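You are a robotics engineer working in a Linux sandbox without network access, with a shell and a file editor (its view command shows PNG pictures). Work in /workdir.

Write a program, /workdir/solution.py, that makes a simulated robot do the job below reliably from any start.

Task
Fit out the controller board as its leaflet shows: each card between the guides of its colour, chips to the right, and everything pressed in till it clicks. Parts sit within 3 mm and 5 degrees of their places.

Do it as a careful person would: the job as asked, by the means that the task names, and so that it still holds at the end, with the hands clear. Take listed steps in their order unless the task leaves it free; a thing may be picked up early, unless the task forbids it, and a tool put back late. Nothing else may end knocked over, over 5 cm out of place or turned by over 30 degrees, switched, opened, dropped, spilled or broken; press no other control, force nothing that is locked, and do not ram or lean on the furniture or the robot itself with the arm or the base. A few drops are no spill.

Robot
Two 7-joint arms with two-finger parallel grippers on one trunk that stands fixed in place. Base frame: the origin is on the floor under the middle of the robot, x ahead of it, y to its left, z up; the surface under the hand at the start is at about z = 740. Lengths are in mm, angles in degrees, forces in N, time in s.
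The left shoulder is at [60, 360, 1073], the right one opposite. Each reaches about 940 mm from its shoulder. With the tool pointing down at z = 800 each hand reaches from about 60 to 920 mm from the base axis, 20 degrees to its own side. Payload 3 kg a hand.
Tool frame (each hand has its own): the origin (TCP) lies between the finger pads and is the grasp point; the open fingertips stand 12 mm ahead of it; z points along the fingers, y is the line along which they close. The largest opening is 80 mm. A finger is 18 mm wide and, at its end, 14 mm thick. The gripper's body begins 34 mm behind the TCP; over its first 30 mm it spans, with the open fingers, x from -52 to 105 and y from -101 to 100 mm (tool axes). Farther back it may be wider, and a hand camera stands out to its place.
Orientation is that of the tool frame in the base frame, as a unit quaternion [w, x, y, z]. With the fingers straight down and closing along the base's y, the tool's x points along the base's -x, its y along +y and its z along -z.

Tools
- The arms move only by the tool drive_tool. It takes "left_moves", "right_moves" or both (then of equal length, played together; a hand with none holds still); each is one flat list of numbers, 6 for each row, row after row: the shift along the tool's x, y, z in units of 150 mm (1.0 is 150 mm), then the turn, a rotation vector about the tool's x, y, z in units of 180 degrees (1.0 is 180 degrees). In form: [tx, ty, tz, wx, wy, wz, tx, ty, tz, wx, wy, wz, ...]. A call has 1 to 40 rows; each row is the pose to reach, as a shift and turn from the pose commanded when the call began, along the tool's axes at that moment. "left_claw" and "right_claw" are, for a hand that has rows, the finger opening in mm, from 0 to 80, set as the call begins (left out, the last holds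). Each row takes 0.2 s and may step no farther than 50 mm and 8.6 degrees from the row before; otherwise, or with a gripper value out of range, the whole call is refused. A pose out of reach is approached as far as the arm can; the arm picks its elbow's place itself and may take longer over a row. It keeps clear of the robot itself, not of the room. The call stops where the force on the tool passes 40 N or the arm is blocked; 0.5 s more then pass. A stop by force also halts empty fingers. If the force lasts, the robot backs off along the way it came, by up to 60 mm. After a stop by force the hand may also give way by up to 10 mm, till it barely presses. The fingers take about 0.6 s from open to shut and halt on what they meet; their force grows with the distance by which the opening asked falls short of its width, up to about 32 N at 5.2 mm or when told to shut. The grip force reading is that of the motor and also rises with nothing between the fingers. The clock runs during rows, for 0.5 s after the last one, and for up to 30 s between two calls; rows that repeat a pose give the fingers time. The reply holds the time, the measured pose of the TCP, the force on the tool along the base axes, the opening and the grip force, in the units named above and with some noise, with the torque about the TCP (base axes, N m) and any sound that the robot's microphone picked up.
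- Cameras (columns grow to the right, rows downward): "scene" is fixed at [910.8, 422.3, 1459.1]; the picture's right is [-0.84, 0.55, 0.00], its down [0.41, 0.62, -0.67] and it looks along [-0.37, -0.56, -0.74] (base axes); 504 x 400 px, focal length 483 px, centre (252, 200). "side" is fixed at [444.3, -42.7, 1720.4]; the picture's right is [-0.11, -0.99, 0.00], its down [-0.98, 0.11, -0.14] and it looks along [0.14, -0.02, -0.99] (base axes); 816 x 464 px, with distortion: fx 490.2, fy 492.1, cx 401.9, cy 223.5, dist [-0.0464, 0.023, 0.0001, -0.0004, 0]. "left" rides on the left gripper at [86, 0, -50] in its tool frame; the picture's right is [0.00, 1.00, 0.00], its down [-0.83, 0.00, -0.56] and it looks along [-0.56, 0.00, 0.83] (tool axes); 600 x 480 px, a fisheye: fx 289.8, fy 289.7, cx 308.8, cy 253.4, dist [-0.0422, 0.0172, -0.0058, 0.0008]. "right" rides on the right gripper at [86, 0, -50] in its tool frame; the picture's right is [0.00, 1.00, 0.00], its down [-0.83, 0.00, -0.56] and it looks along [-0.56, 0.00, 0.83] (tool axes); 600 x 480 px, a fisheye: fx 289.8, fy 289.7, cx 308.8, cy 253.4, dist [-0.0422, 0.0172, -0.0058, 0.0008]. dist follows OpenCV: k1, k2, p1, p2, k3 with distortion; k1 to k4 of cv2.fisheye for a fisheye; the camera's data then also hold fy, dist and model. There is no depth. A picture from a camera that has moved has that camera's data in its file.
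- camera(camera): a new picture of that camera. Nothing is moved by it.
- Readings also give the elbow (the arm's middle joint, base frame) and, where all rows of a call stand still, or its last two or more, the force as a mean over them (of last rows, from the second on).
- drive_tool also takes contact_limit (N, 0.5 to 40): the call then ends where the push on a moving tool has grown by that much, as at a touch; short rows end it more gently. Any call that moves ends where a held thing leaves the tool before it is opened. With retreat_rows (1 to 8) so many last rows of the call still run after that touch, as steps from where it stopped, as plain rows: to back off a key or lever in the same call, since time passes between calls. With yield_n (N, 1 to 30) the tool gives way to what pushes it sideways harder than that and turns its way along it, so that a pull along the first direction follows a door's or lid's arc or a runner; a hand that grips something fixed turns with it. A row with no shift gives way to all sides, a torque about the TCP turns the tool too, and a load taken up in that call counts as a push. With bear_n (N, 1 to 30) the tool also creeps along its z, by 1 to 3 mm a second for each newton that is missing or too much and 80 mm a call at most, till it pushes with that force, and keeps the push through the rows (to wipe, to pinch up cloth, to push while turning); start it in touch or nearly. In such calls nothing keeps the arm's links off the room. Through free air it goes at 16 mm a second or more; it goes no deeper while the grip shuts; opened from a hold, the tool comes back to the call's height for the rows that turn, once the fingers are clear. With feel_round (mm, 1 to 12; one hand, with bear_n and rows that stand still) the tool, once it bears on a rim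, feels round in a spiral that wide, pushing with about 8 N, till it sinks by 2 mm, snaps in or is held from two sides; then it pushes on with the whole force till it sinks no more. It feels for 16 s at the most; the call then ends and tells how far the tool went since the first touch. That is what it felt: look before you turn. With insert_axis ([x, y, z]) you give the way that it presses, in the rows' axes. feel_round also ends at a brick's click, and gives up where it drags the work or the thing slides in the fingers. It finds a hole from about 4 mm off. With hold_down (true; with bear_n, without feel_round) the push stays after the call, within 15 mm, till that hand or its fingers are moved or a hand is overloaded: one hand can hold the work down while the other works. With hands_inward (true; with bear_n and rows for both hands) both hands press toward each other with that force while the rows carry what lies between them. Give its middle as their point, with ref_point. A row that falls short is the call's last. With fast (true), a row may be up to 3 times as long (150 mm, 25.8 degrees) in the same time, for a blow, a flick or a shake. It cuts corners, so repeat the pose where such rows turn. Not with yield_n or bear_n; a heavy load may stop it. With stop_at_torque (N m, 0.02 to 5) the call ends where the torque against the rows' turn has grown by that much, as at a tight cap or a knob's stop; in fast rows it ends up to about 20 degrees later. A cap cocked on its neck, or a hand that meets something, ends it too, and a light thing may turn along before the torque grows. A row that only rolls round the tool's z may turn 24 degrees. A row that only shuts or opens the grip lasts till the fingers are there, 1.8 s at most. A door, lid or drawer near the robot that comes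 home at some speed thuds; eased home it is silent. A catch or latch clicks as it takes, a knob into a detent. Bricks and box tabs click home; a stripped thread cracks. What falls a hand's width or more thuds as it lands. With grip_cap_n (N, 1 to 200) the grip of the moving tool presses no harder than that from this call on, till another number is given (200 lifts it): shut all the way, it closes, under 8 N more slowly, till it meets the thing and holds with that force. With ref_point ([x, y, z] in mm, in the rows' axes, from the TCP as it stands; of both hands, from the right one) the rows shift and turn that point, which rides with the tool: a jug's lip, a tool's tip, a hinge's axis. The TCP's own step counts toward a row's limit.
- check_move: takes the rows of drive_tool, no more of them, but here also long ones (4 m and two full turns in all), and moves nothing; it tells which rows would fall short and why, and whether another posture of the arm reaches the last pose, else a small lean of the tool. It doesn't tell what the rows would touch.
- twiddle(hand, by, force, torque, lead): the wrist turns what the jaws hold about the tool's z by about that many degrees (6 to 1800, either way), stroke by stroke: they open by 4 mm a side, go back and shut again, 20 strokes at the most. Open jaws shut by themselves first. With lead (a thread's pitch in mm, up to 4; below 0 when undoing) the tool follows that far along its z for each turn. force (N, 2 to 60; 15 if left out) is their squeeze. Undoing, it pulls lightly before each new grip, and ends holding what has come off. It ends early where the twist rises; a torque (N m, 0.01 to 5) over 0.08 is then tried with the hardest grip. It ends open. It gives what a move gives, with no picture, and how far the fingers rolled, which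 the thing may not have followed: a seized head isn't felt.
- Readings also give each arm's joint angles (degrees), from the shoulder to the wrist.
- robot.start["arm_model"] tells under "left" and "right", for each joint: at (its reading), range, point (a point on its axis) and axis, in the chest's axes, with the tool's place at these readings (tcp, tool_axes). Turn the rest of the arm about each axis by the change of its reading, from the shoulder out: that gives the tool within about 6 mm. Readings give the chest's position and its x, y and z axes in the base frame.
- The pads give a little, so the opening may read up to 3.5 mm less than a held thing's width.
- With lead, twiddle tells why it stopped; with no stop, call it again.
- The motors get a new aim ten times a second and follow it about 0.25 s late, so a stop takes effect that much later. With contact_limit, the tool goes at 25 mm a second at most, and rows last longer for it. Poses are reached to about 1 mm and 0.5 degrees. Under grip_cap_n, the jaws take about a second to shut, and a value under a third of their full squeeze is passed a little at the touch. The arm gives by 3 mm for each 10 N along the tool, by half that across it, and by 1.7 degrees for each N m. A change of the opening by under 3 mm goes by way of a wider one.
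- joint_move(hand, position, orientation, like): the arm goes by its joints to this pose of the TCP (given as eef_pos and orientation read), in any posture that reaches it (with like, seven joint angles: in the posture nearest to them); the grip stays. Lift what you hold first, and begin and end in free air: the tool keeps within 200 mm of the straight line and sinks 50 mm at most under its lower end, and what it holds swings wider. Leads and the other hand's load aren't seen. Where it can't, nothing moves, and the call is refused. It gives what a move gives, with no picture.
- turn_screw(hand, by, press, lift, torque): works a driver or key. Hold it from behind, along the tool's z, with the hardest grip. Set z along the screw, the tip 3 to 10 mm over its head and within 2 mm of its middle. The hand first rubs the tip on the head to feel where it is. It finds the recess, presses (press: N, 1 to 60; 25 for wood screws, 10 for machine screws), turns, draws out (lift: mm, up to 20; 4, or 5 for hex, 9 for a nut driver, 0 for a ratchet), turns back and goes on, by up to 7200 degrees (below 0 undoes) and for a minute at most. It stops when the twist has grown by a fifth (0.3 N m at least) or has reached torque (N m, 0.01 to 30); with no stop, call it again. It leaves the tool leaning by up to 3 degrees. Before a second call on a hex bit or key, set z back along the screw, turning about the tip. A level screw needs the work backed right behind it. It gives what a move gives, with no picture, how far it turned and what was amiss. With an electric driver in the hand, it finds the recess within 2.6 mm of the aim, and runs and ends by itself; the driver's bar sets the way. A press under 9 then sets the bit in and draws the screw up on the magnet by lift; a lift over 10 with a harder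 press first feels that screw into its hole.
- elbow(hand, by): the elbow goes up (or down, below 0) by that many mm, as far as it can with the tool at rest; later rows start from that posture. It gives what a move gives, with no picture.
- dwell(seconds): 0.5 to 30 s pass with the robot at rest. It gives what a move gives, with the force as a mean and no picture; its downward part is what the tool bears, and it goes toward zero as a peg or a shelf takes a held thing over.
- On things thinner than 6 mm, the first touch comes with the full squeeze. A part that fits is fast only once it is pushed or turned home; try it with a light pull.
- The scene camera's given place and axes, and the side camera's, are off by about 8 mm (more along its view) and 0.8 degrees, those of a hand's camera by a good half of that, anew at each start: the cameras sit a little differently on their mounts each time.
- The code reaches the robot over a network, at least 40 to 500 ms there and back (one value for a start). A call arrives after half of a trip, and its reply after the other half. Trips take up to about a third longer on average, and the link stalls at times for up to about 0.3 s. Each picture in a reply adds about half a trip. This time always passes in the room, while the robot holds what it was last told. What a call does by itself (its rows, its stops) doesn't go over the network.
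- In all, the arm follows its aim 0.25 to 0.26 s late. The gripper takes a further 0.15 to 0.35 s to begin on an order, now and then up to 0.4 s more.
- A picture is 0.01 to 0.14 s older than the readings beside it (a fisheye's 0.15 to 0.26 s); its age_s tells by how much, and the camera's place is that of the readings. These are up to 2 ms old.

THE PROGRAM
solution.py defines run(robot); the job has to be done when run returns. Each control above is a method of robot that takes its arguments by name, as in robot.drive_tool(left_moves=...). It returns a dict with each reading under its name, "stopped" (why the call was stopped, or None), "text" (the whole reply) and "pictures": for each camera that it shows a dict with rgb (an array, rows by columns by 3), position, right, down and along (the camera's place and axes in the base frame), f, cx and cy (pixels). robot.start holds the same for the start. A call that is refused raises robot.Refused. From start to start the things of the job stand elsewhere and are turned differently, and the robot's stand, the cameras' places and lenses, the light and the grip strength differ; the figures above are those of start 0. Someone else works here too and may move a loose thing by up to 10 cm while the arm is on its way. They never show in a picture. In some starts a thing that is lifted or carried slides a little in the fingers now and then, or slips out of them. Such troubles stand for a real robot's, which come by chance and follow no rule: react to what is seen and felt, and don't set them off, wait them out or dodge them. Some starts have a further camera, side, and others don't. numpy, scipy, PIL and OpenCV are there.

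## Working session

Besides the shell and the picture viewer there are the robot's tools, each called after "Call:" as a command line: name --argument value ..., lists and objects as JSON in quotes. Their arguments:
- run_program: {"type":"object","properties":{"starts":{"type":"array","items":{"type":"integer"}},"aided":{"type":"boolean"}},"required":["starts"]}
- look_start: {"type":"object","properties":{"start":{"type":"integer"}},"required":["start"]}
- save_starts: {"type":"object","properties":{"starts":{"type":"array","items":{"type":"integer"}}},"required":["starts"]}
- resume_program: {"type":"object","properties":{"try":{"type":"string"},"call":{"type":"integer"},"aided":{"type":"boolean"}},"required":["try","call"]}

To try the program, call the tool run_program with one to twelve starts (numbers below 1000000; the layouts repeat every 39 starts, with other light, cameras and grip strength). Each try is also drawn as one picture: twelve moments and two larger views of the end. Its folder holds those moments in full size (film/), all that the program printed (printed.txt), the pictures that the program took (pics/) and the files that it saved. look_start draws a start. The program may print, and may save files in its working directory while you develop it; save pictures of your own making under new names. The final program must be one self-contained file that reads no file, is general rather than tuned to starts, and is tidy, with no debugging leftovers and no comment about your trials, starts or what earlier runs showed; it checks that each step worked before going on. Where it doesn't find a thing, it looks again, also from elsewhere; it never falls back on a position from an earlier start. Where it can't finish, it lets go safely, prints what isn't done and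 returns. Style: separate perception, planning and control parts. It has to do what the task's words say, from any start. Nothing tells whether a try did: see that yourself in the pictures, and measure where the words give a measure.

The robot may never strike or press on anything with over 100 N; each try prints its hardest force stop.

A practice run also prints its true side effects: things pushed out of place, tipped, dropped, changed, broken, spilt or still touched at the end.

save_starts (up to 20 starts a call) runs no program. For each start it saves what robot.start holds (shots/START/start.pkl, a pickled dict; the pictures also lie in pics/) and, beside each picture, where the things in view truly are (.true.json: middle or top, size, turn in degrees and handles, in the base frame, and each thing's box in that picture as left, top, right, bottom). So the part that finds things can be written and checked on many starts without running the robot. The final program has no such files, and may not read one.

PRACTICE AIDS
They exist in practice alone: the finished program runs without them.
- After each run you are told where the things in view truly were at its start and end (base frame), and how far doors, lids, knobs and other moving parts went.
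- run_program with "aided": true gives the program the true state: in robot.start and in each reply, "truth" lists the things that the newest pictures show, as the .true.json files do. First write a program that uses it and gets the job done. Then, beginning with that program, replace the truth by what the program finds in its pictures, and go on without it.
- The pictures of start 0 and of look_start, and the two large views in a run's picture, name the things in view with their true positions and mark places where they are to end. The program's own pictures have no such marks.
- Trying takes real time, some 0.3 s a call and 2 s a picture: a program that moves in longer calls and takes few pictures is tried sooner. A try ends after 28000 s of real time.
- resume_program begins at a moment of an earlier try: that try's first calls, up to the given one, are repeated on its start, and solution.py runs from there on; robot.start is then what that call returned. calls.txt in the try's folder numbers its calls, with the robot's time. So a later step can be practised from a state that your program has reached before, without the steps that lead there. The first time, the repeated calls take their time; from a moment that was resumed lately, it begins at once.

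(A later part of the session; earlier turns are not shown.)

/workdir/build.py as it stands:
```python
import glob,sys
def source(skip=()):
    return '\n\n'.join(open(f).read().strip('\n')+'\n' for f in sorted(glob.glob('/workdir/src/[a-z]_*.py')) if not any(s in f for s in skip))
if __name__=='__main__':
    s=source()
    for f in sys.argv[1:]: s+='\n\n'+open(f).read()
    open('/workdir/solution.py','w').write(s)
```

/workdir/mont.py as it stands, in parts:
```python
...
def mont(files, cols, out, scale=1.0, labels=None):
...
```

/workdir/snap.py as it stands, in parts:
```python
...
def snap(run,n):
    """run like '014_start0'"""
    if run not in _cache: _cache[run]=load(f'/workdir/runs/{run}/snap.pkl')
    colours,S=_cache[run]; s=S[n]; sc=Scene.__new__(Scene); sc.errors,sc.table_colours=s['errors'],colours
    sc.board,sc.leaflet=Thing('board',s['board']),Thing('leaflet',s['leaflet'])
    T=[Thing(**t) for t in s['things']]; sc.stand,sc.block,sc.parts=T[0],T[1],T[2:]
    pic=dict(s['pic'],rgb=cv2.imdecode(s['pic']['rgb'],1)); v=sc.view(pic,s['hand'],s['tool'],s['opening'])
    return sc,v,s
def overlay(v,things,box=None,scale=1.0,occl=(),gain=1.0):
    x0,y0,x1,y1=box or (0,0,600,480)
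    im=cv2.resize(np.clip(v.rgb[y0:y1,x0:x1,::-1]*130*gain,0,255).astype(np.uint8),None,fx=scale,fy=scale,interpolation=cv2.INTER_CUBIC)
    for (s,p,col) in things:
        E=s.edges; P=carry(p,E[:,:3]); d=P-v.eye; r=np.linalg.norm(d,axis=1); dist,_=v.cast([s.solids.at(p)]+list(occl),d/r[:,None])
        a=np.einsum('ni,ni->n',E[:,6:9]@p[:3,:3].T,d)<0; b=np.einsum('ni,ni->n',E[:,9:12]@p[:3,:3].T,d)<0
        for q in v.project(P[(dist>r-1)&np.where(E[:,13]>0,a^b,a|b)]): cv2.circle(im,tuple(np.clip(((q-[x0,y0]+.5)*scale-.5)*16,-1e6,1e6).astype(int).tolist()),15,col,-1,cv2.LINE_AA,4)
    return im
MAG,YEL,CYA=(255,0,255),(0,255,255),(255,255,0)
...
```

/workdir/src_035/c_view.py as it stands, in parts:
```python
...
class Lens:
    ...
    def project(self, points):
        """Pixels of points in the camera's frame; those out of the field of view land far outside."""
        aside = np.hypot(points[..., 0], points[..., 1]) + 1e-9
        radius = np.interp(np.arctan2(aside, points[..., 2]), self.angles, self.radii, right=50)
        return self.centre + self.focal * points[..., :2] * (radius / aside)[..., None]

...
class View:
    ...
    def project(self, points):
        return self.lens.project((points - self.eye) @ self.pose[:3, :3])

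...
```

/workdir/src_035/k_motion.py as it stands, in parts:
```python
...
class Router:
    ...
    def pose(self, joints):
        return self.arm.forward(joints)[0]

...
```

Call:
run_program --starts '[641,643,644,645,647,649,650,652,653,655,658,661]'

```text
start 641: the program ran to its end; ended at 800 s after 490 calls; force stops 0; side effects: none; picture: runs/038_start641/film.png
truly, at the start (base frame, mm): white circuit card middle [636.0, 87.0, 787.0], turned -90.0 degrees; red circuit card middle [636.0, 14.0, 787.0], turned -90.0 degrees; yellow circuit card middle [636.0, 158.0, 787.0], turned -90.0 degrees; green circuit card middle [636.0, 50.0, 787.0], turned -90.0 degrees; blue circuit card middle [636.0, 122.0, 787.0], turned -90.0 degrees; relay middle [576.0, 229.0, 762.0], turned -36.0 degrees; blade fuse middle [536.0, -66.0, 744.0], turned -107.0 degrees; relay middle [768.0, -270.0, 762.0], turned 97.0 degrees; blade fuse middle [595.0, -64.0, 744.0], turned 52.0 degrees; green loop plug middle [710.0, -387.0, 759.0], turned -164.0 degrees; orange loop plug middle [827.0, -307.0, 759.0], turned -16.0 degrees; capacitor middle [485.0, -252.0, 763.0], turned -51.0 degrees; memory cell middle [681.0, -298.0, 757.0], turned -155.0 degrees; card stand middle [636.0, 89.0, 753.0], turned -90.0 degrees; parts block middle [675.0, -119.0, 747.0], turned -90.0 degrees
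truly, at the end (base frame, mm): white circuit card middle [838.0, 134.0, 797.0], turned -90.0 degrees; red circuit card middle [838.0, 97.0, 797.0], turned -90.0 degrees; yellow circuit card middle [838.0, 61.0, 797.0], turned -90.0 degrees; green circuit card middle [838.0, 25.0, 797.0], turned -90.0 degrees; blue circuit card middle [838.0, -11.0, 797.0], turned -90.0 degrees; relay middle [863.0, -105.0, 777.0], turned 90.0 degrees; blade fuse middle [814.0, -58.0, 770.0], turned 90.0 degrees; relay middle [863.0, -58.0, 777.0], turned 90.0 degrees; blade fuse middle [814.0, -105.0, 770.0], turned 90.0 degrees; green loop plug middle [765.0, -50.0, 774.0], turned -90.0 degrees; orange loop plug middle [765.0, -108.0, 775.0], turned -90.0 degrees; capacitor middle [860.0, -153.0, 776.0], turned -127.0 degrees; memory cell middle [795.0, -153.0, 770.0], turned -137.0 degrees; force sensor middle [685.0, 525.0, 752.0], turned -90.0 degrees
All parts have clicked home.

start 643: the program ran to its end; ended at 772 s after 519 calls; force stops 0; side effects: none; picture: runs/038_start643/film.png
truly, at the start (base frame, mm): white circuit card middle [621.0, 133.0, 787.0], turned -94.0 degrees; red circuit card middle [617.0, 60.0, 787.0], turned -94.0 degrees; yellow circuit card middle [626.0, 204.0, 787.0], turned -94.0 degrees; green circuit card middle [619.0, 96.0, 787.0], turned -94.0 degrees; blue circuit card middle [624.0, 168.0, 787.0], turned -94.0 degrees; relay middle [638.0, 8.0, 762.0], turned -138.0 degrees; blade fuse middle [510.0, 30.0, 744.0], turned -160.0 degrees; relay middle [513.0, -37.0, 762.0], turned -165.0 degrees; blade fuse middle [494.0, -250.0, 744.0], turned 25.0 degrees; green loop plug middle [535.0, -88.0, 759.0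], turned -91.0 degrees; orange loop plug middle [580.0, -11.0, 759.0], turned 28.0 degrees; capacitor middle [735.0, -316.0, 763.0], turned -124.0 degrees; memory cell middle [689.0, -252.0, 757.0], turned 14.0 degrees; card stand middle [621.0, 135.0, 753.0], turned -94.0 degrees; parts block middle [625.0, -119.0, 747.0], turned -90.0 degrees; stop button middle [715.0, 520.0, 752.0], turned -90.0 degrees
truly, at the end (base frame, mm): white circuit card middle [788.0, 134.0, 797.0], turned -90.0 degrees; red circuit card middle [788.0, 97.0, 797.0], turned -90.0 degrees; yellow circuit card middle [788.0, 61.0, 797.0], turned -90.0 degrees; green circuit card middle [788.0, 25.0, 797.0], turned -90.0 degrees; blue circuit card middle [788.0, -11.0, 797.0], turned -90.0 degrees; relay middle [813.0, -58.0, 778.0], turned 90.0 degrees; blade fuse middle [764.0, -58.0, 770.0], turned 90.0 degrees; relay middle [814.0, -105.0, 778.0], turned 90.0 degrees; blade fuse middle [764.0, -105.0, 770.0], turned 90.0 degrees; green loop plug middle [715.0, -50.0, 774.0], turned 90.0 degrees; orange loop plug middle [715.0, -108.0, 775.0], turned -89.0 degrees; capacitor middle [810.0, -153.0, 776.0], turned 11.0 degrees; memory cell middle [745.0, -153.0, 770.0], turned 103.0 degrees; force sensor middle [635.0, 525.0, 752.0], turned -90.0 degrees; stop button middle [715.0, 520.0, 752.0], turned -90.0 degrees
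Trying again, as something is no longer where it was.
Trying again, as something is no longer where it was.
Trying again, as something is no longer where it was.
All parts have clicked home.

start 644: the program ran to its end; ended at 685 s after 462 calls; force stops 0; side effects: none; picture: runs/038_start644/film.png
truly, at the start (base frame, mm): white circuit card middle [558.0, 128.0, 787.0], turned -100.0 degrees; red circuit card middle [545.0, 55.0, 787.0], turned -100.0 degrees; yellow circuit card middle [570.0, 197.0, 787.0], turned -100.0 degrees; green circuit card middle [551.0, 91.0, 787.0], turned -100.0 degrees; blue circuit card middle [564.0, 162.0, 787.0], turned -100.0 degrees; relay middle [431.0, 6.0, 762.0], turned 167.0 degrees; blade fuse middle [590.0, -342.0, 744.0], turned -129.0 degrees; relay middle [496.0, -158.0, 762.0], turned -165.0 degrees; blade fuse middle [684.0, -306.0, 744.0], turned 50.0 degrees; green loop plug middle [550.0, -2.0, 759.0], turned -123.0 degrees; orange loop plug middle [727.0, -230.0, 759.0], turned 99.0 degrees; capacitor middle [647.0, -380.0, 763.0], turned -94.0 degrees; memory cell middle [636.0, -229.0, 757.0], turned 31.0 degrees; parts block middle [575.0, -118.0, 747.0], turned -90.0 degrees; card stand middle [558.0, 130.0, 753.0], turned -100.0 degrees; controller leaflet middle [937.0, 31.0, 873.0], turned -90.0 degrees
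truly, at the end (base frame, mm): white circuit card middle [738.0, 135.0, 797.0], turned -90.0 degrees; red circuit card middle [738.0, 97.0, 797.0], turned -90.0 degrees; yellow circuit card middle [738.0, 61.0, 797.0], turned -90.0 degrees; green circuit card middle [738.0, 25.0, 797.0], turned -90.0 degrees; blue circuit card middle [738.0, -11.0, 797.0], turned -90.0 degrees; relay middle [763.0, -58.0, 777.0], turned 90.0 degrees; blade fuse middle [714.0, -58.0, 770.0], turned -90.0 degrees; relay middle [763.0, -105.0, 778.0], turned -90.0 degrees; blade fuse middle [714.0, -105.0, 770.0], turned 90.0 degrees; green loop plug middle [665.0, -50.0, 774.0], turned -90.0 degrees; orange loop plug middle [665.0, -107.0, 774.0], turned 90.0 degrees; capacitor middle [760.0, -153.0, 776.0], turned -160.0 degrees; memory cell middle [695.0, -153.0, 770.0], turned 8.0 degrees; force sensor middle [585.0, 525.0, 752.0], turned -90.0 degrees; stop button middle [665.0, 520.0, 752.0], turned -90.0 degrees; parts block middle [575.0, -118.0, 747.0], turned -90.0 degrees
Trying again, as the fingers did not close on the fuse as expected.
All parts have clicked home.

start 645: the program ran to its end; ended at 703 s after 489 calls; force stops 0; side effects: none; picture: runs/038_start645/film.png
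truly, at the start (base frame, mm): white circuit card middle [554.0, 36.0, 787.0], turned -90.0 degrees; red circuit card middle [554.0, -37.0, 787.0], turned -90.0 degrees; yellow circuit card middle [553.0, 107.0, 787.0], turned -90.0 degrees; green circuit card middle [554.0, -1.0, 787.0], turned -90.0 degrees; blue circuit card middle [554.0, 71.0, 787.0], turned -90.0 degrees; relay middle [632.0, -346.0, 762.0], turned 169.0 degrees; blade fuse middle [567.0, -106.0, 744.0], turned -158.0 degrees; relay middle [746.0, -383.0, 762.0], turned -123.0 degrees; blade fuse middle [616.0, -98.0, 745.0], turned 23.0 degrees; green loop plug middle [883.0, -398.0, 759.0], turned 9.0 degrees; orange loop plug middle [534.0, -341.0, 759.0], turned 167.0 degrees; capacitor middle [707.0, -483.0, 763.0], turned -170.0 degrees; memory cell middle [474.0, -150.0, 757.0], turned 115.0 degrees; card stand middle [554.0, 38.0, 753.0], turned -90.0 degrees; parts block middle [575.0, -218.0, 747.0], turned -90.0 degrees; force sensor middle [585.0, 425.0, 752.0], turned -90.0 degrees
truly, at the end (base frame, mm): white circuit card middle [738.0, 35.0, 797.0], turned -90.0 degrees; red circuit card middle [738.0, -3.0, 797.0], turned -90.0 degrees; yellow circuit card middle [738.0, -39.0, 797.0], turned -90.0 degrees; green circuit card middle [738.0, -75.0, 797.0], turned -90.0 degrees; blue circuit card middle [738.0, -111.0, 797.0], turned -90.0 degrees; relay middle [763.0, -204.0, 778.0], turned 90.0 degrees; blade fuse middle [714.0, -205.0, 770.0], turned -90.0 degrees; relay middle [763.0, -158.0, 777.0], turned -90.0 degrees; blade fuse middle [714.0, -158.0, 770.0], turned -90.0 degrees; green loop plug middle [665.0, -150.0, 775.0], turned 90.0 degrees; orange loop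 plug middle [665.0, -208.0, 774.0], turned 90.0 degrees; capacitor middle [760.0, -253.0, 776.0], turned -32.0 degrees; memory cell middle [695.0, -253.0, 770.0], turned -43.0 degrees; force sensor middle [585.0, 425.0, 752.0], turned -90.0 degrees; parts block middle [576.0, -218.0, 747.0], turned -90.0 degrees; stop button middle [665.0, 420.0, 752.0], turned -90.0 degrees
Trying again, as something is no longer where it was.
All parts have clicked home.

start 647: the program ran to its end; ended at 676 s after 416 calls; force stops 0; side effects: none; picture: runs/038_start647/film.png
truly, at the start (base frame, mm): white circuit card middle [567.0, 124.0, 787.0], turned -91.0 degrees; red circuit card middle [566.0, 51.0, 787.0], turned -91.0 degrees; yellow circuit card middle [568.0, 195.0, 787.0], turned -91.0 degrees; green circuit card middle [567.0, 87.0, 787.0], turned -91.0 degrees; blue circuit card middle [568.0, 159.0, 787.0], turned -91.0 degrees; relay middle [441.0, 46.0, 762.0], turned 36.0 degrees; blade fuse middle [690.0, -351.0, 744.0], turned -61.0 degrees; relay middle [415.0, -47.0, 762.0], turned 139.0 degrees; blade fuse middle [398.0, -162.0, 744.0], turned -69.0 degrees; green loop plug middle [467.0, -52.0, 759.0], turned 124.0 degrees; orange loop plug middle [502.0, 5.0, 759.0], turned -6.0 degrees; capacitor middle [650.0, -273.0, 763.0], turned -174.0 degrees; memory cell middle [866.0, -229.0, 757.0], turned -56.0 degrees; card stand middle [567.0, 126.0, 753.0], turned -91.0 degrees; parts block middle [575.0, -118.0, 747.0], turned -90.0 degrees; stop button middle [665.0, 520.0, 752.0], turned -90.0 degrees
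truly, at the end (base frame, mm): white circuit card middle [738.0, 135.0, 797.0], turned -90.0 degrees; red circuit card middle [738.0, 97.0, 797.0], turned -90.0 degrees; yellow circuit card middle [738.0, 61.0, 797.0], turned -90.0 degrees; green circuit card middle [738.0, 25.0, 797.0], turned -90.0 degrees; blue circuit card middle [738.0, -11.0, 797.0], turned -90.0 degrees; relay middle [763.0, -58.0, 777.0], turned -90.0 degrees; blade fuse middle [714.0, -58.0, 771.0], turned -90.0 degrees; relay middle [763.0, -105.0, 778.0], turned 90.0 degrees; blade fuse middle [714.0, -105.0, 770.0], turned 90.0 degrees; green loop plug middle [665.0, -50.0, 774.0], turned 90.0 degrees; orange loop plug middle [665.0, -108.0, 775.0], turned -90.0 degrees; capacitor middle [760.0, -153.0, 776.0], turned 154.0 degrees; memory cell middle [695.0, -153.0, 770.0], turned 7.0 degrees; force sensor middle [585.0, 525.0, 752.0], turned -90.0 degrees; stop button middle [665.0, 520.0, 752.0], turned -90.0 degrees; parts block middle [575.0, -119.0, 747.0], turned -90.0 degrees
All parts have clicked home.

start 649: the program ran to its end; ended at 671 s after 444 calls; force stops 0; side effects: none; picture: runs/038_start649/film.png
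truly, at the start (base frame, mm): white circuit card middle [555.0, 152.0, 787.0], turned -93.0 degrees; red circuit card middle [551.0, 79.0, 787.0], turned -93.0 degrees; yellow circuit card middle [559.0, 223.0, 787.0], turned -93.0 degrees; green circuit card middle [553.0, 115.0, 787.0], turned -93.0 degrees; blue circuit card middle [557.0, 187.0, 787.0], turned -93.0 degrees; relay middle [572.0, 16.0, 762.0], turned -41.0 degrees; blade fuse middle [445.0, -35.0, 744.0], turned -68.0 degrees; relay middle [447.0, -129.0, 762.0], turned -176.0 degrees; blade fuse middle [743.0, -267.0, 744.0], turned 27.0 degrees; green loop plug middle [738.0, -372.0, 759.0], turned -29.0 degrees; orange loop plug middle [690.0, -378.0, 759.0], turned 105.0 degrees; capacitor middle [872.0, -284.0, 763.0], turned 64.0 degrees; memory cell middle [514.0, -171.0, 757.0], turned 105.0 degrees; card stand middle [555.0, 154.0, 753.0], turned -93.0 degrees; parts block middle [575.0, -118.0, 747.0], turned -90.0 degrees; stop button middle [665.0, 520.0, 752.0], turned -90.0 degrees
truly, at the end (base frame, mm): white circuit card middle [738.0, 135.0, 797.0], turned -90.0 degrees; red circuit card middle [738.0, 97.0, 797.0], turned -90.0 degrees; yellow circuit card middle [738.0, 61.0, 797.0], turned -90.0 degrees; green circuit card middle [738.0, 25.0, 797.0], turned -90.0 degrees; blue circuit card middle [738.0, -11.0, 797.0], turned -90.0 degrees; relay middle [763.0, -58.0, 777.0], turned -90.0 degrees; blade fuse middle [714.0, -58.0, 770.0], turned 90.0 degrees; relay middle [763.0, -105.0, 777.0], turned 90.0 degrees; blade fuse middle [714.0, -105.0, 770.0], turned 90.0 degrees; green loop plug middle [665.0, -50.0, 774.0], turned -90.0 degrees; orange loop plug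 middle [665.0, -108.0, 774.0], turned -90.0 degrees; capacitor middle [760.0, -153.0, 777.0], turned 128.0 degrees; memory cell middle [695.0, -153.0, 770.0], turned 53.0 degrees; force sensor middle [585.0, 525.0, 752.0], turned -90.0 degrees; stop button middle [665.0, 520.0, 752.0], turned -90.0 degrees; parts block middle [575.0, -118.0, 747.0], turned -90.0 degrees
All parts have clicked home.

start 650: the program ran to its end; ended at 1013 s after 641 calls; force stops 0; side effects: none; picture: runs/038_start650/film.png
truly, at the start (base frame, mm): white circuit card middle [544.0, 146.0, 787.0], turned -112.0 degrees; red circuit card middle [517.0, 78.0, 787.0], turned -112.0 degrees; yellow circuit card middle [571.0, 211.0, 787.0], turned -112.0 degrees; green circuit card middle [530.0, 111.0, 787.0], turned -112.0 degrees; blue circuit card middle [557.0, 178.0, 787.0], turned -112.0 degrees; relay middle [712.0, -263.0, 762.0], turned 54.0 degrees; blade fuse middle [680.0, -200.0, 747.0], turned 90.0 degrees; relay middle [755.0, -333.0, 762.0], turned -148.0 degrees; blade fuse middle [522.0, -320.0, 744.0], turned 98.0 degrees; green loop plug middle [514.0, -230.0, 759.0], turned 133.0 degrees; orange loop plug middle [480.0, -124.0, 759.0], turned 138.0 degrees; capacitor middle [767.0, -270.0, 763.0], turned -43.0 degrees; memory cell middle [626.0, -120.0, 757.0], turned 76.0 degrees; card stand middle [545.0, 148.0, 753.0], turned -112.0 degrees; parts block middle [575.0, -119.0, 747.0], turned -90.0 degrees
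truly, at the end (base frame, mm): white circuit card middle [738.0, 134.0, 797.0], turned -90.0 degrees; red circuit card middle [738.0, 97.0, 797.0], turned -90.0 degrees; yellow circuit card middle [738.0, 61.0, 797.0], turned -90.0 degrees; green circuit card middle [738.0, 25.0, 797.0], turned -90.0 degrees; blue circuit card middle [738.0, -11.0, 797.0], turned -90.0 degrees; relay middle [763.0, -105.0, 777.0], turned 90.0 degrees; blade fuse middle [714.0, -105.0, 770.0], turned 90.0 degrees; relay middle [763.0, -58.0, 777.0], turned 90.0 degrees; blade fuse middle [714.0, -58.0, 770.0], turned 90.0 degrees; green loop plug middle [665.0, -50.0, 774.0], turned 90.0 degrees; orange loop plug middle [665.0, -108.0, 774.0], turned 90.0 degrees; capacitor middle [760.0, -153.0, 776.0], turned 178.0 degrees; memory cell middle [695.0, -153.0, 770.0], turned 21.0 degrees; force sensor middle [585.0, 525.0, 752.0], turned -90.0 degrees; stop button middle [665.0, 520.0, 752.0], turned -90.0 degrees; parts block middle [575.0, -120.0, 747.0], turned -90.0 degrees
Trying again, as the green card has left the fingers.
Trying again, as the green card is caught on something.
Trying again, as the green card is caught on something.
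All parts have clicked home.

start 652: the program ran to its end; ended at 733 s after 512 calls; force stops 0; side effects: none; picture: runs/038_start652/film.png
truly, at the start (base frame, mm): white circuit card middle [656.0, 45.0, 787.0], turned -90.0 degrees; red circuit card middle [657.0, -29.0, 787.0], turned -90.0 degrees; yellow circuit card middle [656.0, 115.0, 787.0], turned -90.0 degrees; green circuit card middle [657.0, 7.0, 787.0], turned -90.0 degrees; blue circuit card middle [656.0, 79.0, 787.0], turned -90.0 degrees; relay middle [694.0, -322.0, 762.0], turned 45.0 degrees; blade fuse middle [565.0, 99.0, 744.0], turned 7.0 degrees; relay middle [525.0, -176.0, 762.0], turned -82.0 degrees; blade fuse middle [718.0, -149.0, 746.0], turned 0.0 degrees; green loop plug middle [822.0, -282.0, 759.0], turned -6.0 degrees; orange loop plug middle [500.0, -281.0, 759.0], turned 117.0 degrees; capacitor middle [785.0, -335.0, 763.0], turned 121.0 degrees; memory cell middle [859.0, -318.0, 757.0], turned -172.0 degrees; parts block middle [675.0, -168.0, 747.0], turned -90.0 degrees; card stand middle [656.0, 47.0, 753.0], turned -90.0 degrees
truly, at the end (base frame, mm): white circuit card middle [838.0, 85.0, 797.0], turned -90.0 degrees; red circuit card middle [838.0, 47.0, 797.0], turned -90.0 degrees; yellow circuit card middle [838.0, 11.0, 797.0], turned -90.0 degrees; green circuit card middle [838.0, -25.0, 797.0], turned -90.0 degrees; blue circuit card middle [838.0, -61.0, 797.0], turned -90.0 degrees; relay middle [863.0, -107.0, 778.0], turned -90.0 degrees; blade fuse middle [814.0, -108.0, 770.0], turned -90.0 degrees; relay middle [863.0, -155.0, 777.0], turned 90.0 degrees; blade fuse middle [814.0, -155.0, 770.0], turned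 -90.0 degrees; green loop plug middle [765.0, -99.0, 774.0], turned -90.0 degrees; orange loop plug middle [765.0, -157.0, 775.0], turned -89.0 degrees; capacitor middle [860.0, -203.0, 776.0], turned 37.0 degrees; memory cell middle [795.0, -203.0, 770.0], turned -51.0 degrees; force sensor middle [685.0, 475.0, 752.0], turned -90.0 degrees
Trying again, as there is no way to take a fuse to its place.
All parts have clicked home.

start 653: the program ran to its end; ended at 1063 s after 753 calls; force stops 0; side effects: none; picture: runs/038_start653/film.png
truly, at the start (base frame, mm): white circuit card middle [571.0, 143.0, 787.0], turned -89.0 degrees; red circuit card middle [572.0, 69.0, 787.0], turned -89.0 degrees; yellow circuit card middle [570.0, 213.0, 787.0], turned -89.0 degrees; green circuit card middle [572.0, 105.0, 787.0], turned -89.0 degrees; blue circuit card middle [571.0, 177.0, 787.0], turned -89.0 degrees; relay middle [575.0, -303.0, 762.0], turned 157.0 degrees; blade fuse middle [415.0, -73.0, 744.0], turned -43.0 degrees; relay middle [453.0, 33.0, 762.0], turned 23.0 degrees; blade fuse middle [618.0, -28.0, 746.0], turned 0.0 degrees; green loop plug middle [751.0, -306.0, 759.0], turned -66.0 degrees; orange loop plug middle [867.0, -292.0, 759.0], turned -140.0 degrees; capacitor middle [432.0, -163.0, 763.0], turned -165.0 degrees; memory cell middle [500.0, -40.0, 757.0], turned 90.0 degrees; card stand middle [571.0, 145.0, 753.0], turned -89.0 degrees; parts block middle [575.0, -119.0, 747.0], turned -90.0 degrees
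truly, at the end (base frame, mm): white circuit card middle [738.0, 134.0, 797.0], turned -90.0 degrees; red circuit card middle [738.0, 97.0, 797.0], turned -90.0 degrees; yellow circuit card middle [738.0, 61.0, 797.0], turned -90.0 degrees; green circuit card middle [738.0, 25.0, 797.0], turned -90.0 degrees; blue circuit card middle [738.0, -11.0, 797.0], turned -90.0 degrees; relay middle [763.0, -105.0, 777.0], turned -90.0 degrees; blade fuse middle [714.0, -58.0, 770.0], turned -90.0 degrees; relay middle [763.0, -58.0, 778.0], turned -90.0 degrees; blade fuse middle [415.0, -94.0, 744.0], turned 53.0 degrees; green loop plug middle [751.0, -306.0, 759.0], turned -66.0 degrees; orange loop plug middle [867.0, -292.0, 759.0], turned -140.0 degrees; capacitor middle [760.0, -153.0, 776.0], turned 49.0 degrees; memory cell middle [695.0, -153.0, 770.0], turned 21.0 degrees; force sensor middle [585.0, 525.0, 752.0], turned -90.0 degrees; stop button middle [665.0, 520.0, 752.0], turned -90.0 degrees; parts block middle [575.0, -119.0, 747.0], turned -90.0 degrees
Trying again, as the fingers met something beside the fuse.
Trying again, as there is no way to take a fuse to its place.
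Trying again, as there is no way to take a fuse to its place.
Trying again, as there is no way to take a fuse to its place.
Trying again, as there is no way to take a fuse to its place.
Trying again, as there is no way to take a fuse to its place.
Trying again, as there is no way to take a fuse to its place.
Trying again, as there is no way to take a fuse to its place.
Trying again, as there is no way to take a fuse to its place.
Trying again, as there is no way to take a fuse to its place.
Trying again, as there is no way to take a fuse to its place.
Trying again, as there is no way to take a fuse to its place.
Trying again, as there is no way to take a fuse to its place.
Trying again, as there is no way to take a fuse to its place.
Trying again, as there is no way to take a fuse to its place.
Trying again, as there is no way to take a fuse to its place.
Trying again, as there is no way to take a fuse to its place.
Trying again, as there is no way to take a fuse to its place.
Trying again, as there is no way to take a fuse to its place.
Trying again, as there is no way to take a fuse to its place.
Trying again, as there is no way to take a fuse to its place.
Trying again, as there is no way to take a fuse to its place.
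Trying again, as there is no way to take a fuse to its place.
Giving up, as too many tries failed.
Not done: fuse, orange plug, green plug.

start 655: the program ran to its end; ended at 829 s after 521 calls; force stops 0; side effects: none; picture: runs/038_start655/film.png
truly, at the start (base frame, mm): white circuit card middle [508.0, 97.0, 787.0], turned -95.0 degrees; red circuit card middle [501.0, 23.0, 787.0], turned -95.0 degrees; yellow circuit card middle [514.0, 167.0, 787.0], turned -95.0 degrees; green circuit card middle [504.0, 59.0, 787.0], turned -95.0 degrees; blue circuit card middle [511.0, 131.0, 787.0], turned -95.0 degrees; relay middle [656.0, -240.0, 762.0], turned 158.0 degrees; blade fuse middle [614.0, 44.0, 744.0], turned 2.0 degrees; relay middle [653.0, -316.0, 762.0], turned 174.0 degrees; blade fuse middle [471.0, -188.0, 744.0], turned -43.0 degrees; green loop plug middle [549.0, -247.0, 759.0], turned -61.0 degrees; orange loop plug middle [420.0, -58.0, 759.0], turned -5.0 degrees; capacitor middle [821.0, -293.0, 763.0], turned 157.0 degrees; memory cell middle [743.0, -245.0, 757.0], turned -61.0 degrees; card stand middle [508.0, 99.0, 753.0], turned -95.0 degrees; parts block middle [575.0, -119.0, 747.0], turned -90.0 degrees
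truly, at the end (base frame, mm): white circuit card middle [738.0, 134.0, 797.0], turned -90.0 degrees; red circuit card middle [738.0, 97.0, 797.0], turned -90.0 degrees; yellow circuit card middle [738.0, 61.0, 797.0], turned -90.0 degrees; green circuit card middle [738.0, 25.0, 797.0], turned -90.0 degrees; blue circuit card middle [738.0, -11.0, 797.0], turned -90.0 degrees; relay middle [763.0, -104.0, 777.0], turned 90.0 degrees; blade fuse middle [714.0, -58.0, 770.0], turned 90.0 degrees; relay middle [763.0, -58.0, 777.0], turned 90.0 degrees; blade fuse middle [714.0, -105.0, 770.0], turned 90.0 degrees; green loop plug middle [665.0, -50.0, 775.0], turned -90.0 degrees; orange loop plug middle [665.0, -108.0, 775.0], turned 91.0 degrees; capacitor middle [760.0, -153.0, 776.0], turned -73.0 degrees; memory cell middle [695.0, -153.0, 770.0], turned 38.0 degrees; force sensor middle [585.0, 525.0, 752.0], turned -90.0 degrees; stop button middle [665.0, 520.0, 752.0], turned -90.0 degrees; parts block middle [580.0, -118.0, 747.0], turned -89.0 degrees
Trying again, as the yellow card has left the fingers.
Trying again, as the left arm was stopped on its way.
All parts have clicked home.

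start 658: the program ran to its end; ended at 800 s after 453 calls; force stops 0; side effects: none; picture: runs/038_start658/film.png
truly, at the start (base frame, mm): white circuit card middle [540.0, 124.0, 787.0], turned -86.0 degrees; red circuit card middle [545.0, 50.0, 787.0], turned -86.0 degrees; yellow circuit card middle [535.0, 194.0, 787.0], turned -86.0 degrees; green circuit card middle [542.0, 86.0, 787.0], turned -86.0 degrees; blue circuit card middle [537.0, 158.0, 787.0], turned -86.0 degrees; relay middle [559.0, -246.0, 762.0], turned 125.0 degrees; blade fuse middle [673.0, -380.0, 744.0], turned -178.0 degrees; relay middle [464.0, -137.0, 762.0], turned -6.0 degrees; blade fuse middle [570.0, -4.0, 744.0], turned 59.0 degrees; green loop plug middle [568.0, -296.0, 759.0], turned 14.0 degrees; orange loop plug middle [767.0, -297.0, 759.0], turned 73.0 degrees; capacitor middle [367.0, -175.0, 763.0], turned -177.0 degrees; memory cell middle [710.0, -298.0, 757.0], turned -116.0 degrees; card stand middle [540.0, 126.0, 753.0], turned -86.0 degrees; parts block middle [575.0, -118.0, 747.0], turned -90.0 degrees
truly, at the end (base frame, mm): white circuit card middle [738.0, 135.0, 797.0], turned -90.0 degrees; red circuit card middle [738.0, 97.0, 797.0], turned -90.0 degrees; yellow circuit card middle [738.0, 61.0, 797.0], turned -90.0 degrees; green circuit card middle [738.0, 25.0, 797.0], turned -90.0 degrees; blue circuit card middle [738.0, -11.0, 797.0], turned -90.0 degrees; relay middle [763.0, -58.0, 777.0], turned 90.0 degrees; blade fuse middle [714.0, -58.0, 770.0], turned 90.0 degrees; relay middle [763.0, -104.0, 778.0], turned 90.0 degrees; blade fuse middle [714.0, -105.0, 771.0], turned 90.0 degrees; green loop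 plug middle [665.0, -49.0, 774.0], turned -90.0 degrees; orange loop plug middle [665.0, -108.0, 774.0], turned -90.0 degrees; capacitor middle [760.0, -153.0, 776.0], turned -89.0 degrees; memory cell middle [695.0, -153.0, 770.0], turned -98.0 degrees; force sensor middle [585.0, 525.0, 752.0], turned -90.0 degrees; stop button middle [665.0, 520.0, 752.0], turned -90.0 degrees; parts block middle [575.0, -116.0, 747.0], turned -90.0 degrees
All parts have clicked home.

start 661: the program ran to its end; ended at 650 s after 442 calls; force stops 0; side effects: none; picture: runs/038_start661/film.png
truly, at the start (base frame, mm): white circuit card middle [558.0, 110.0, 787.0], turned -78.0 degrees; red circuit card middle [574.0, 38.0, 787.0], turned -78.0 degrees; yellow circuit card middle [544.0, 179.0, 787.0], turned -78.0 degrees; green circuit card middle [566.0, 73.0, 787.0], turned -78.0 degrees; blue circuit card middle [551.0, 143.0, 787.0], turned -78.0 degrees; relay middle [625.0, 240.0, 762.0], turned -8.0 degrees; blade fuse middle [523.0, -23.0, 744.0], turned -30.0 degrees; relay middle [472.0, -205.0, 762.0], turned 162.0 degrees; blade fuse middle [686.0, -361.0, 744.0], turned 107.0 degrees; green loop plug middle [588.0, -261.0, 759.0], turned -73.0 degrees; orange loop plug middle [434.0, -42.0, 759.0], turned -45.0 degrees; capacitor middle [762.0, -341.0, 763.0], turned -162.0 degrees; memory cell middle [685.0, -293.0, 757.0], turned -46.0 degrees; parts block middle [575.0, -119.0, 747.0], turned -90.0 degrees; card stand middle [558.0, 112.0, 753.0], turned -78.0 degrees; controller leaflet middle [934.0, 50.0, 873.0], turned -90.0 degrees
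truly, at the end (base frame, mm): white circuit card middle [738.0, 134.0, 797.0], turned -90.0 degrees; red circuit card middle [738.0, 97.0, 797.0], turned -90.0 degrees; yellow circuit card middle [738.0, 61.0, 797.0], turned -90.0 degrees; green circuit card middle [738.0, 25.0, 797.0], turned -90.0 degrees; blue circuit card middle [738.0, -11.0, 797.0], turned -90.0 degrees; relay middle [763.0, -105.0, 778.0], turned 90.0 degrees; blade fuse middle [714.0, -105.0, 771.0], turned 90.0 degrees; relay middle [763.0, -58.0, 777.0], turned 90.0 degrees; blade fuse middle [714.0, -58.0, 770.0], turned -90.0 degrees; green loop plug middle [665.0, -50.0, 774.0], turned -90.0 degrees; orange loop plug middle [665.0, -108.0, 774.0], turned -90.0 degrees; capacitor middle [760.0, -153.0, 776.0], turned -139.0 degrees; memory cell middle [695.0, -153.0, 770.0], turned -5.0 degrees; force sensor middle [585.0, 525.0, 752.0], turned -90.0 degrees; stop button middle [665.0, 520.0, 752.0], turned -90.0 degrees; parts block middle [574.0, -120.0, 747.0], turned -91.0 degrees
All parts have clicked home.
```

View /workdir/runs/038_start653/film.png

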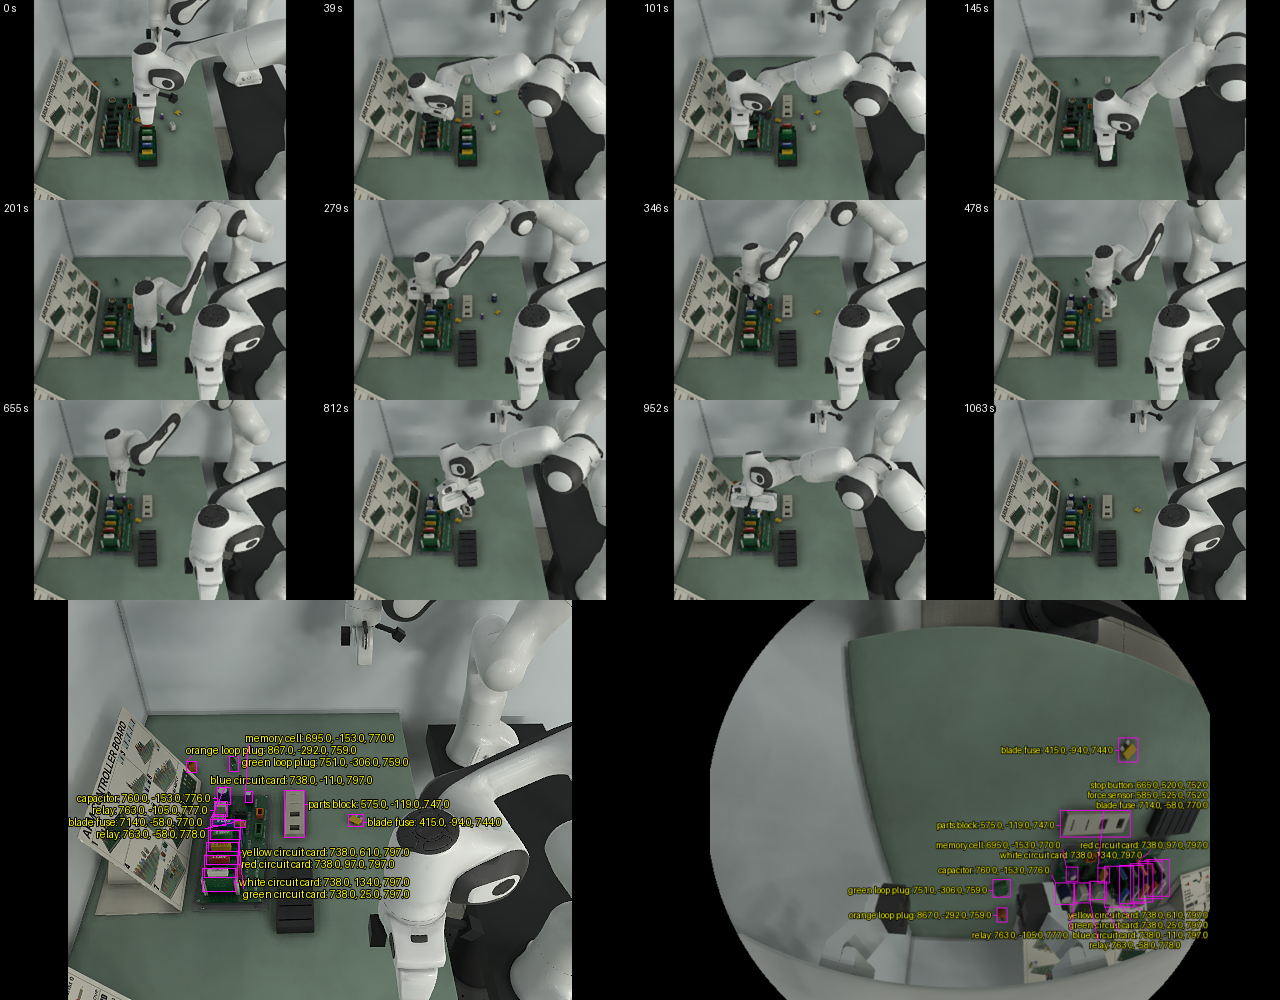

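```bash
cd /workdir; ls runs/038_start653; ls runs/038_start653/pics | wc -l;  ls runs/038_start653/pics | tail -3; awk '{printf "%s:%s ", $1, substr($4,1,3)} END {print ""}' runs/038_start653/calls.txt | cut -c2300-4200; python build.py log.py
```

```text
calls.txt
film
film.png
pics
printed.txt
solution.py
350
789_right.png
793_right.json
793_right.png
 302:joi 303:dwe 304:cam 305:joi 306:dri 307:joi 308:joi 309:joi 310:joi 311:dwe 312:cam 313:joi 314:dwe 315:cam 316:joi 317:dwe 318:cam 319:joi 320:dwe 321:cam 322:joi 323:joi 324:dwe 325:cam 326:joi 327:dwe 328:cam 329:joi 330:dwe 331:cam 332:joi 333:dwe 334:cam 335:joi 336:joi 337:dwe 338:cam 339:joi 340:dwe 341:cam 342:joi 343:dwe 344:cam 345:joi 346:dwe 347:cam 348:joi 349:joi 350:dwe 351:cam 352:joi 353:dwe 354:cam 355:joi 356:joi 357:dwe 358:cam 359:joi 360:dwe 361:cam 362:joi 363:dwe 364:cam 365:joi 366:dwe 367:cam 368:joi 369:dwe 370:cam 371:joi 372:dwe 373:cam 374:joi 375:dwe 376:cam 377:joi 378:joi 379:dwe 380:cam 381:joi 382:dwe 383:cam 384:joi 385:dwe 386:cam 387:joi 388:dwe 389:cam 390:joi 391:dwe 392:cam 393:joi 394:joi 395:dwe 396:cam 397:joi 398:dwe 399:cam 400:joi 401:dwe 402:cam 403:joi 404:dwe 405:cam 406:joi 407:joi 408:dwe 409:cam 410:joi 411:dwe 412:cam 413:joi 414:dwe 415:cam 416:joi 417:dwe 418:cam 419:joi 420:joi 421:dwe 422:cam 423:joi 424:dwe 425:cam 426:joi 427:dwe 428:cam 429:joi 430:dwe 431:cam 432:joi 433:joi 434:dwe 435:cam 436:joi 437:dwe 438:cam 439:joi 440:dwe 441:cam 442:joi 443:dwe 444:cam 445:joi 446:joi 447:dwe 448:cam 449:joi 450:dwe 451:cam 452:joi 453:joi 454:dwe 455:cam 456:joi 457:dwe 458:cam 459:joi 460:dwe 461:cam 462:joi 463:dwe 464:cam 465:joi 466:dwe 467:cam 468:joi 469:dwe 470:cam 471:joi 472:dwe 473:cam 474:joi 475:joi 476:dwe 477:cam 478:joi 479:dwe 480:cam 481:joi 482:dwe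 483:cam 484:joi 485:dwe 486:cam 487:joi 488:dwe 489:cam 490:joi 491:joi 492:dwe 493:cam 494:joi 495:dwe 496:cam 497:joi 498:dwe 499:cam 500:joi 501:dwe 502:cam 503:joi 504:joi 505:dwe 506:cam 507:joi 508:dwe 509:cam 510:joi 511:dwe 512:cam 513:joi 514:dwe 515:cam 516:joi 517:joi 518:dwe 519:cam 520:joi 521:dwe 522:cam 523:joi 524:dwe 525:cam 526:joi 527:dwe 528:cam 529:joi 530:joi 531:dwe 532:cam 533:joi 534:dwe 535:cam 536:joi 537:dwe 538:cam 539:
```

Call:
run_program --starts '[653]' --aided true

```text
start 653: the program ran to its end; ended at 797 s after 578 calls; force stops 0; side effects: none; picture: runs/039_start653/film.png
truly, at the start (base frame, mm): white circuit card middle [571.0, 143.0, 787.0], turned -89.0 degrees; red circuit card middle [572.0, 69.0, 787.0], turned -89.0 degrees; yellow circuit card middle [570.0, 213.0, 787.0], turned -89.0 degrees; green circuit card middle [572.0, 105.0, 787.0], turned -89.0 degrees; blue circuit card middle [571.0, 177.0, 787.0], turned -89.0 degrees; relay middle [575.0, -303.0, 762.0], turned 157.0 degrees; blade fuse middle [415.0, -73.0, 744.0], turned -43.0 degrees; relay middle [453.0, 33.0, 762.0], turned 23.0 degrees; blade fuse middle [618.0, -28.0, 746.0], turned 0.0 degrees; green loop plug middle [751.0, -306.0, 759.0], turned -66.0 degrees; orange loop plug middle [867.0, -292.0, 759.0], turned -140.0 degrees; capacitor middle [432.0, -163.0, 763.0], turned -165.0 degrees; memory cell middle [500.0, -40.0, 757.0], turned 90.0 degrees; card stand middle [571.0, 145.0, 753.0], turned -89.0 degrees; parts block middle [575.0, -119.0, 747.0], turned -90.0 degrees
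truly, at the end (base frame, mm): white circuit card middle [738.0, 134.0, 797.0], turned -90.0 degrees; red circuit card middle [738.0, 97.0, 797.0], turned -90.0 degrees; yellow circuit card middle [738.0, 61.0, 797.0], turned -90.0 degrees; green circuit card middle [738.0, 25.0, 797.0], turned -90.0 degrees; blue circuit card middle [738.0, -11.0, 797.0], turned -90.0 degrees; relay middle [763.0, -58.0, 777.0], turned 90.0 degrees; blade fuse middle [714.0, -58.0, 770.0], turned -90.0 degrees; relay middle [763.0, -105.0, 777.0], turned -90.0 degrees; blade fuse middle [714.0, -105.0, 770.0], turned 90.0 degrees; green loop plug middle [665.0, -50.0, 774.0], turned -90.0 degrees; orange loop plug middle [665.0, -108.0, 774.0], turned -90.0 degrees; capacitor middle [760.0, -153.0, 776.0], turned 35.0 degrees; memory cell middle [695.0, -153.0, 770.0], turned -18.0 degrees; force sensor middle [585.0, 525.0, 752.0], turned -90.0 degrees; stop button middle [665.0, 520.0, 752.0], turned -90.0 degrees; parts block middle [575.0, -119.0, 747.0], turned -90.0 degrees
Trying again, as there is no way to take a fuse to its place.
Trying again, as there is no way to take a fuse to its place.
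Trying again, as there is no way to take a fuse to its place.
Trying again, as there is no way to take a fuse to its place.
Trying again, as there is no way to take a fuse to its place.
Trying again, as there is no way to take a fuse to its place.
Trying again, as there is no way to take a fuse to its place.
All parts have clicked home.
cpu 119 sim 797 calls 578
```

```bash
cd /workdir; grep -v "^    #" runs/039_start653/log.txt | sed -n '/capacitor \[/,$p' | cut -c1-200 | head -50; head -3 runs/039_start653/log.txt
```

```text
PICK #223 capacitor [431.5,-163.7,763.] right w30 open44 tilt10 cost4.7
    v30 track capacitor [-0.1,-0.6,-0.] [-0.,0.,0.2] g0.67
  PLACE #235 home tool[759.9,-153.4,792.4] tilt10 rel44
    v31 TRUE [1.4,-0.1,-0.4] tilt 0 vs 0
PICK #250 fuse [418.9,-76.,744.5] right w29 open43 tilt30 cost19.0
    v32 track fuse [-0.1,-0.2,-0.] [-0.,-0.8,0.] g0.81
  PLACE #262 slot tool[574.6,-192.9,771.1] tilt60 rel43
    v33 TRUE [-0.1,0.1,-0.1] tilt 0 vs 0
    v33 inhand [-0.,0.,0.]
    v33 track block [-0.1,-0.1,-0.] [-0.,0.,0.1] g0.89
    v34 TRUE [-0.3,-0.1,-0.5] tilt 0 vs 0
    v34 inhand [-0.,0.,0.]
PICK #280 fuse [574.6,-181.5,765.] right w9 open23 tilt50 cost8.9
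    v35 track fuse [-0.,0.6,-0.] [0.,0.,0.1] g0.90
  PLACE #291 home tool[707.6,-58.6,783.2] tilt50 rel18
    v36 TRUE [0.1,-0.5,-0.2] tilt 0 vs 0
!! #308 there is no way to take a fuse to its place
SEEK v37-40 [('fuse', '[619.8,-24.2,744.5] up-0.00')] lost []
!! #322 there is no way to take a fuse to its place
SEEK v41-44 [('fuse', '[619.8,-24.2,744.5] up-0.00')] lost []
!! #335 there is no way to take a fuse to its place
SEEK v45-48 [('fuse', '[619.8,-24.1,744.5] up-0.00')] lost []
!! #348 there is no way to take a fuse to its place
SEEK v49-62 [('fuse', '[620.3,-24.2,745.7] up0.04')] lost []
!! #393 there is no way to take a fuse to its place
SEEK v63-66 [('fuse', '[619.8,-24.2,744.5] up-0.00')] lost []
!! #406 there is no way to take a fuse to its place
SEEK v67-70 [('fuse', '[619.8,-24.2,744.5] up-0.00')] lost []
!! #419 there is no way to take a fuse to its place
SEEK v71-74 [('fuse', '[619.9,-24.2,744.5] up-0.00')] lost []
PICK #432 fuse [619.9,-24.2,744.5] right ROUGH open47 tilt12 cost21.0
    v75 track fuse [0.5,-0.1,0.] [-0.,-0.6,-0.] g0.91
ASIDE
SEEK v76-79 [('fuse', '[415.,-91.4,744.5] up0.00')] lost []
PICK #461 fuse [415.,-91.4,744.5] right w29 open43 tilt30 cost18.4
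    v80 track fuse [0.1,0.2,-0.] [0.,0.4,-0.] g0.89
  PLACE #472 slot tool[574.5,-193.8,770.6] tilt60 rel43
    v81 TRUE [-0.3,-0.2,-0.4] tilt 0 vs 0
    v81 inhand [0.,0.,0.]
    v81 track block [0.1,0.6,-0.] [-0.,0.,0.1] g0.90
    v82 TRUE [0.8,0.1,-0.4] tilt 0 vs 0
    v82 inhand [-0.,0.,0.]
PICK #486 fuse [574.7,-181.6,765.] left w9 open23 tilt35 cost8.3
    v83 track fuse [0.4,-0.1,0.] [0.,-0.,0.] g0.86
  PLACE #499 home tool[705.5,-105.6,788.1] tilt35 rel23
    v84 TRUE [-0.2,0.4,0.1] tilt 0 vs 0
PICK #514 orange plug [865.8,-292.2,759.5] right w14 open28 tilt15 cost5.5
    v85 track orange plug [0.4,-0.2,0.] [0.,-0.,0.1] g0.73
  PLACE #526 home tool[664.8,-110.2,783.9] tilt15 rel23
    v86 TRUE [-0.5,-0.1,-0.2] tilt 0 vs 0
SEEK v0-13  lost []
BOARD [720.1,-10.6] early [] errors [1.8,0.8,-1.2,0.3,0.5,0.2,-2.4,2.7,-10.1,-0.1,0.1,-0.1]
PICK #45 white card [572.2,140.8,821.4] left w13 open22 tilt3 cost6.8
```

```bash
cd /workdir; python build.py; cat > tmp/q.py <<'EOF'
import sys; sys.path.insert(0,'/workdir')
from snap import *
ims=[]
for n in (37,38,39,75):
    sc,v,s=snap('039_start653',n)
    c=v.project(np.array([[619,-26,745.]]))[0].astype(int); x0,y0=np.clip(c-[80,70],0,[440,340])
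    f=[t for t in snap('039_start653',75)[0].parts if t.kind=='fuse' and t.pose is not None and t.step is None]
    ims.append(overlay(v,[(t.shape,t.pose,MAG) for t in f],(x0,y0,x0+160,y0+140),3.0,gain=0.9))
print(f[0].pose.round(2),[t for t in s['truth'] if 'fuse' in t['name']], sc.block.pose.round(1))
mont(ims,2,'v/a.png')
EOF
python tmp/q.py
```

```text
[[ -0.88  -0.     0.47 610.46]
 [  0.47   0.     0.88 -41.84]
 [ -0.     1.    -0.   744.5 ]
 [  0.     0.     0.     1.  ]] [{'name': 'blade fuse', 'centre': [714.0, -58.0, 770.0], 'size': [9.0, 29.0, 30.0], 'yaw': -90.0, 'tilt': 0, 'foot_top_z': [755.0, 785.0]}, {'name': 'blade fuse', 'centre': [618.0, -28.0, 746.0], 'size': [9.0, 29.0, 30.0], 'yaw': 0.0, 'tilt': 87, 'foot_top_z': [740.0, 752.0]}] [[   1.     0.     0.   574.3]
 [  -0.     1.    -0.  -119.2]
 [  -0.     0.     1.   740. ]
 [   0.     0.     0.     1. ]]
```

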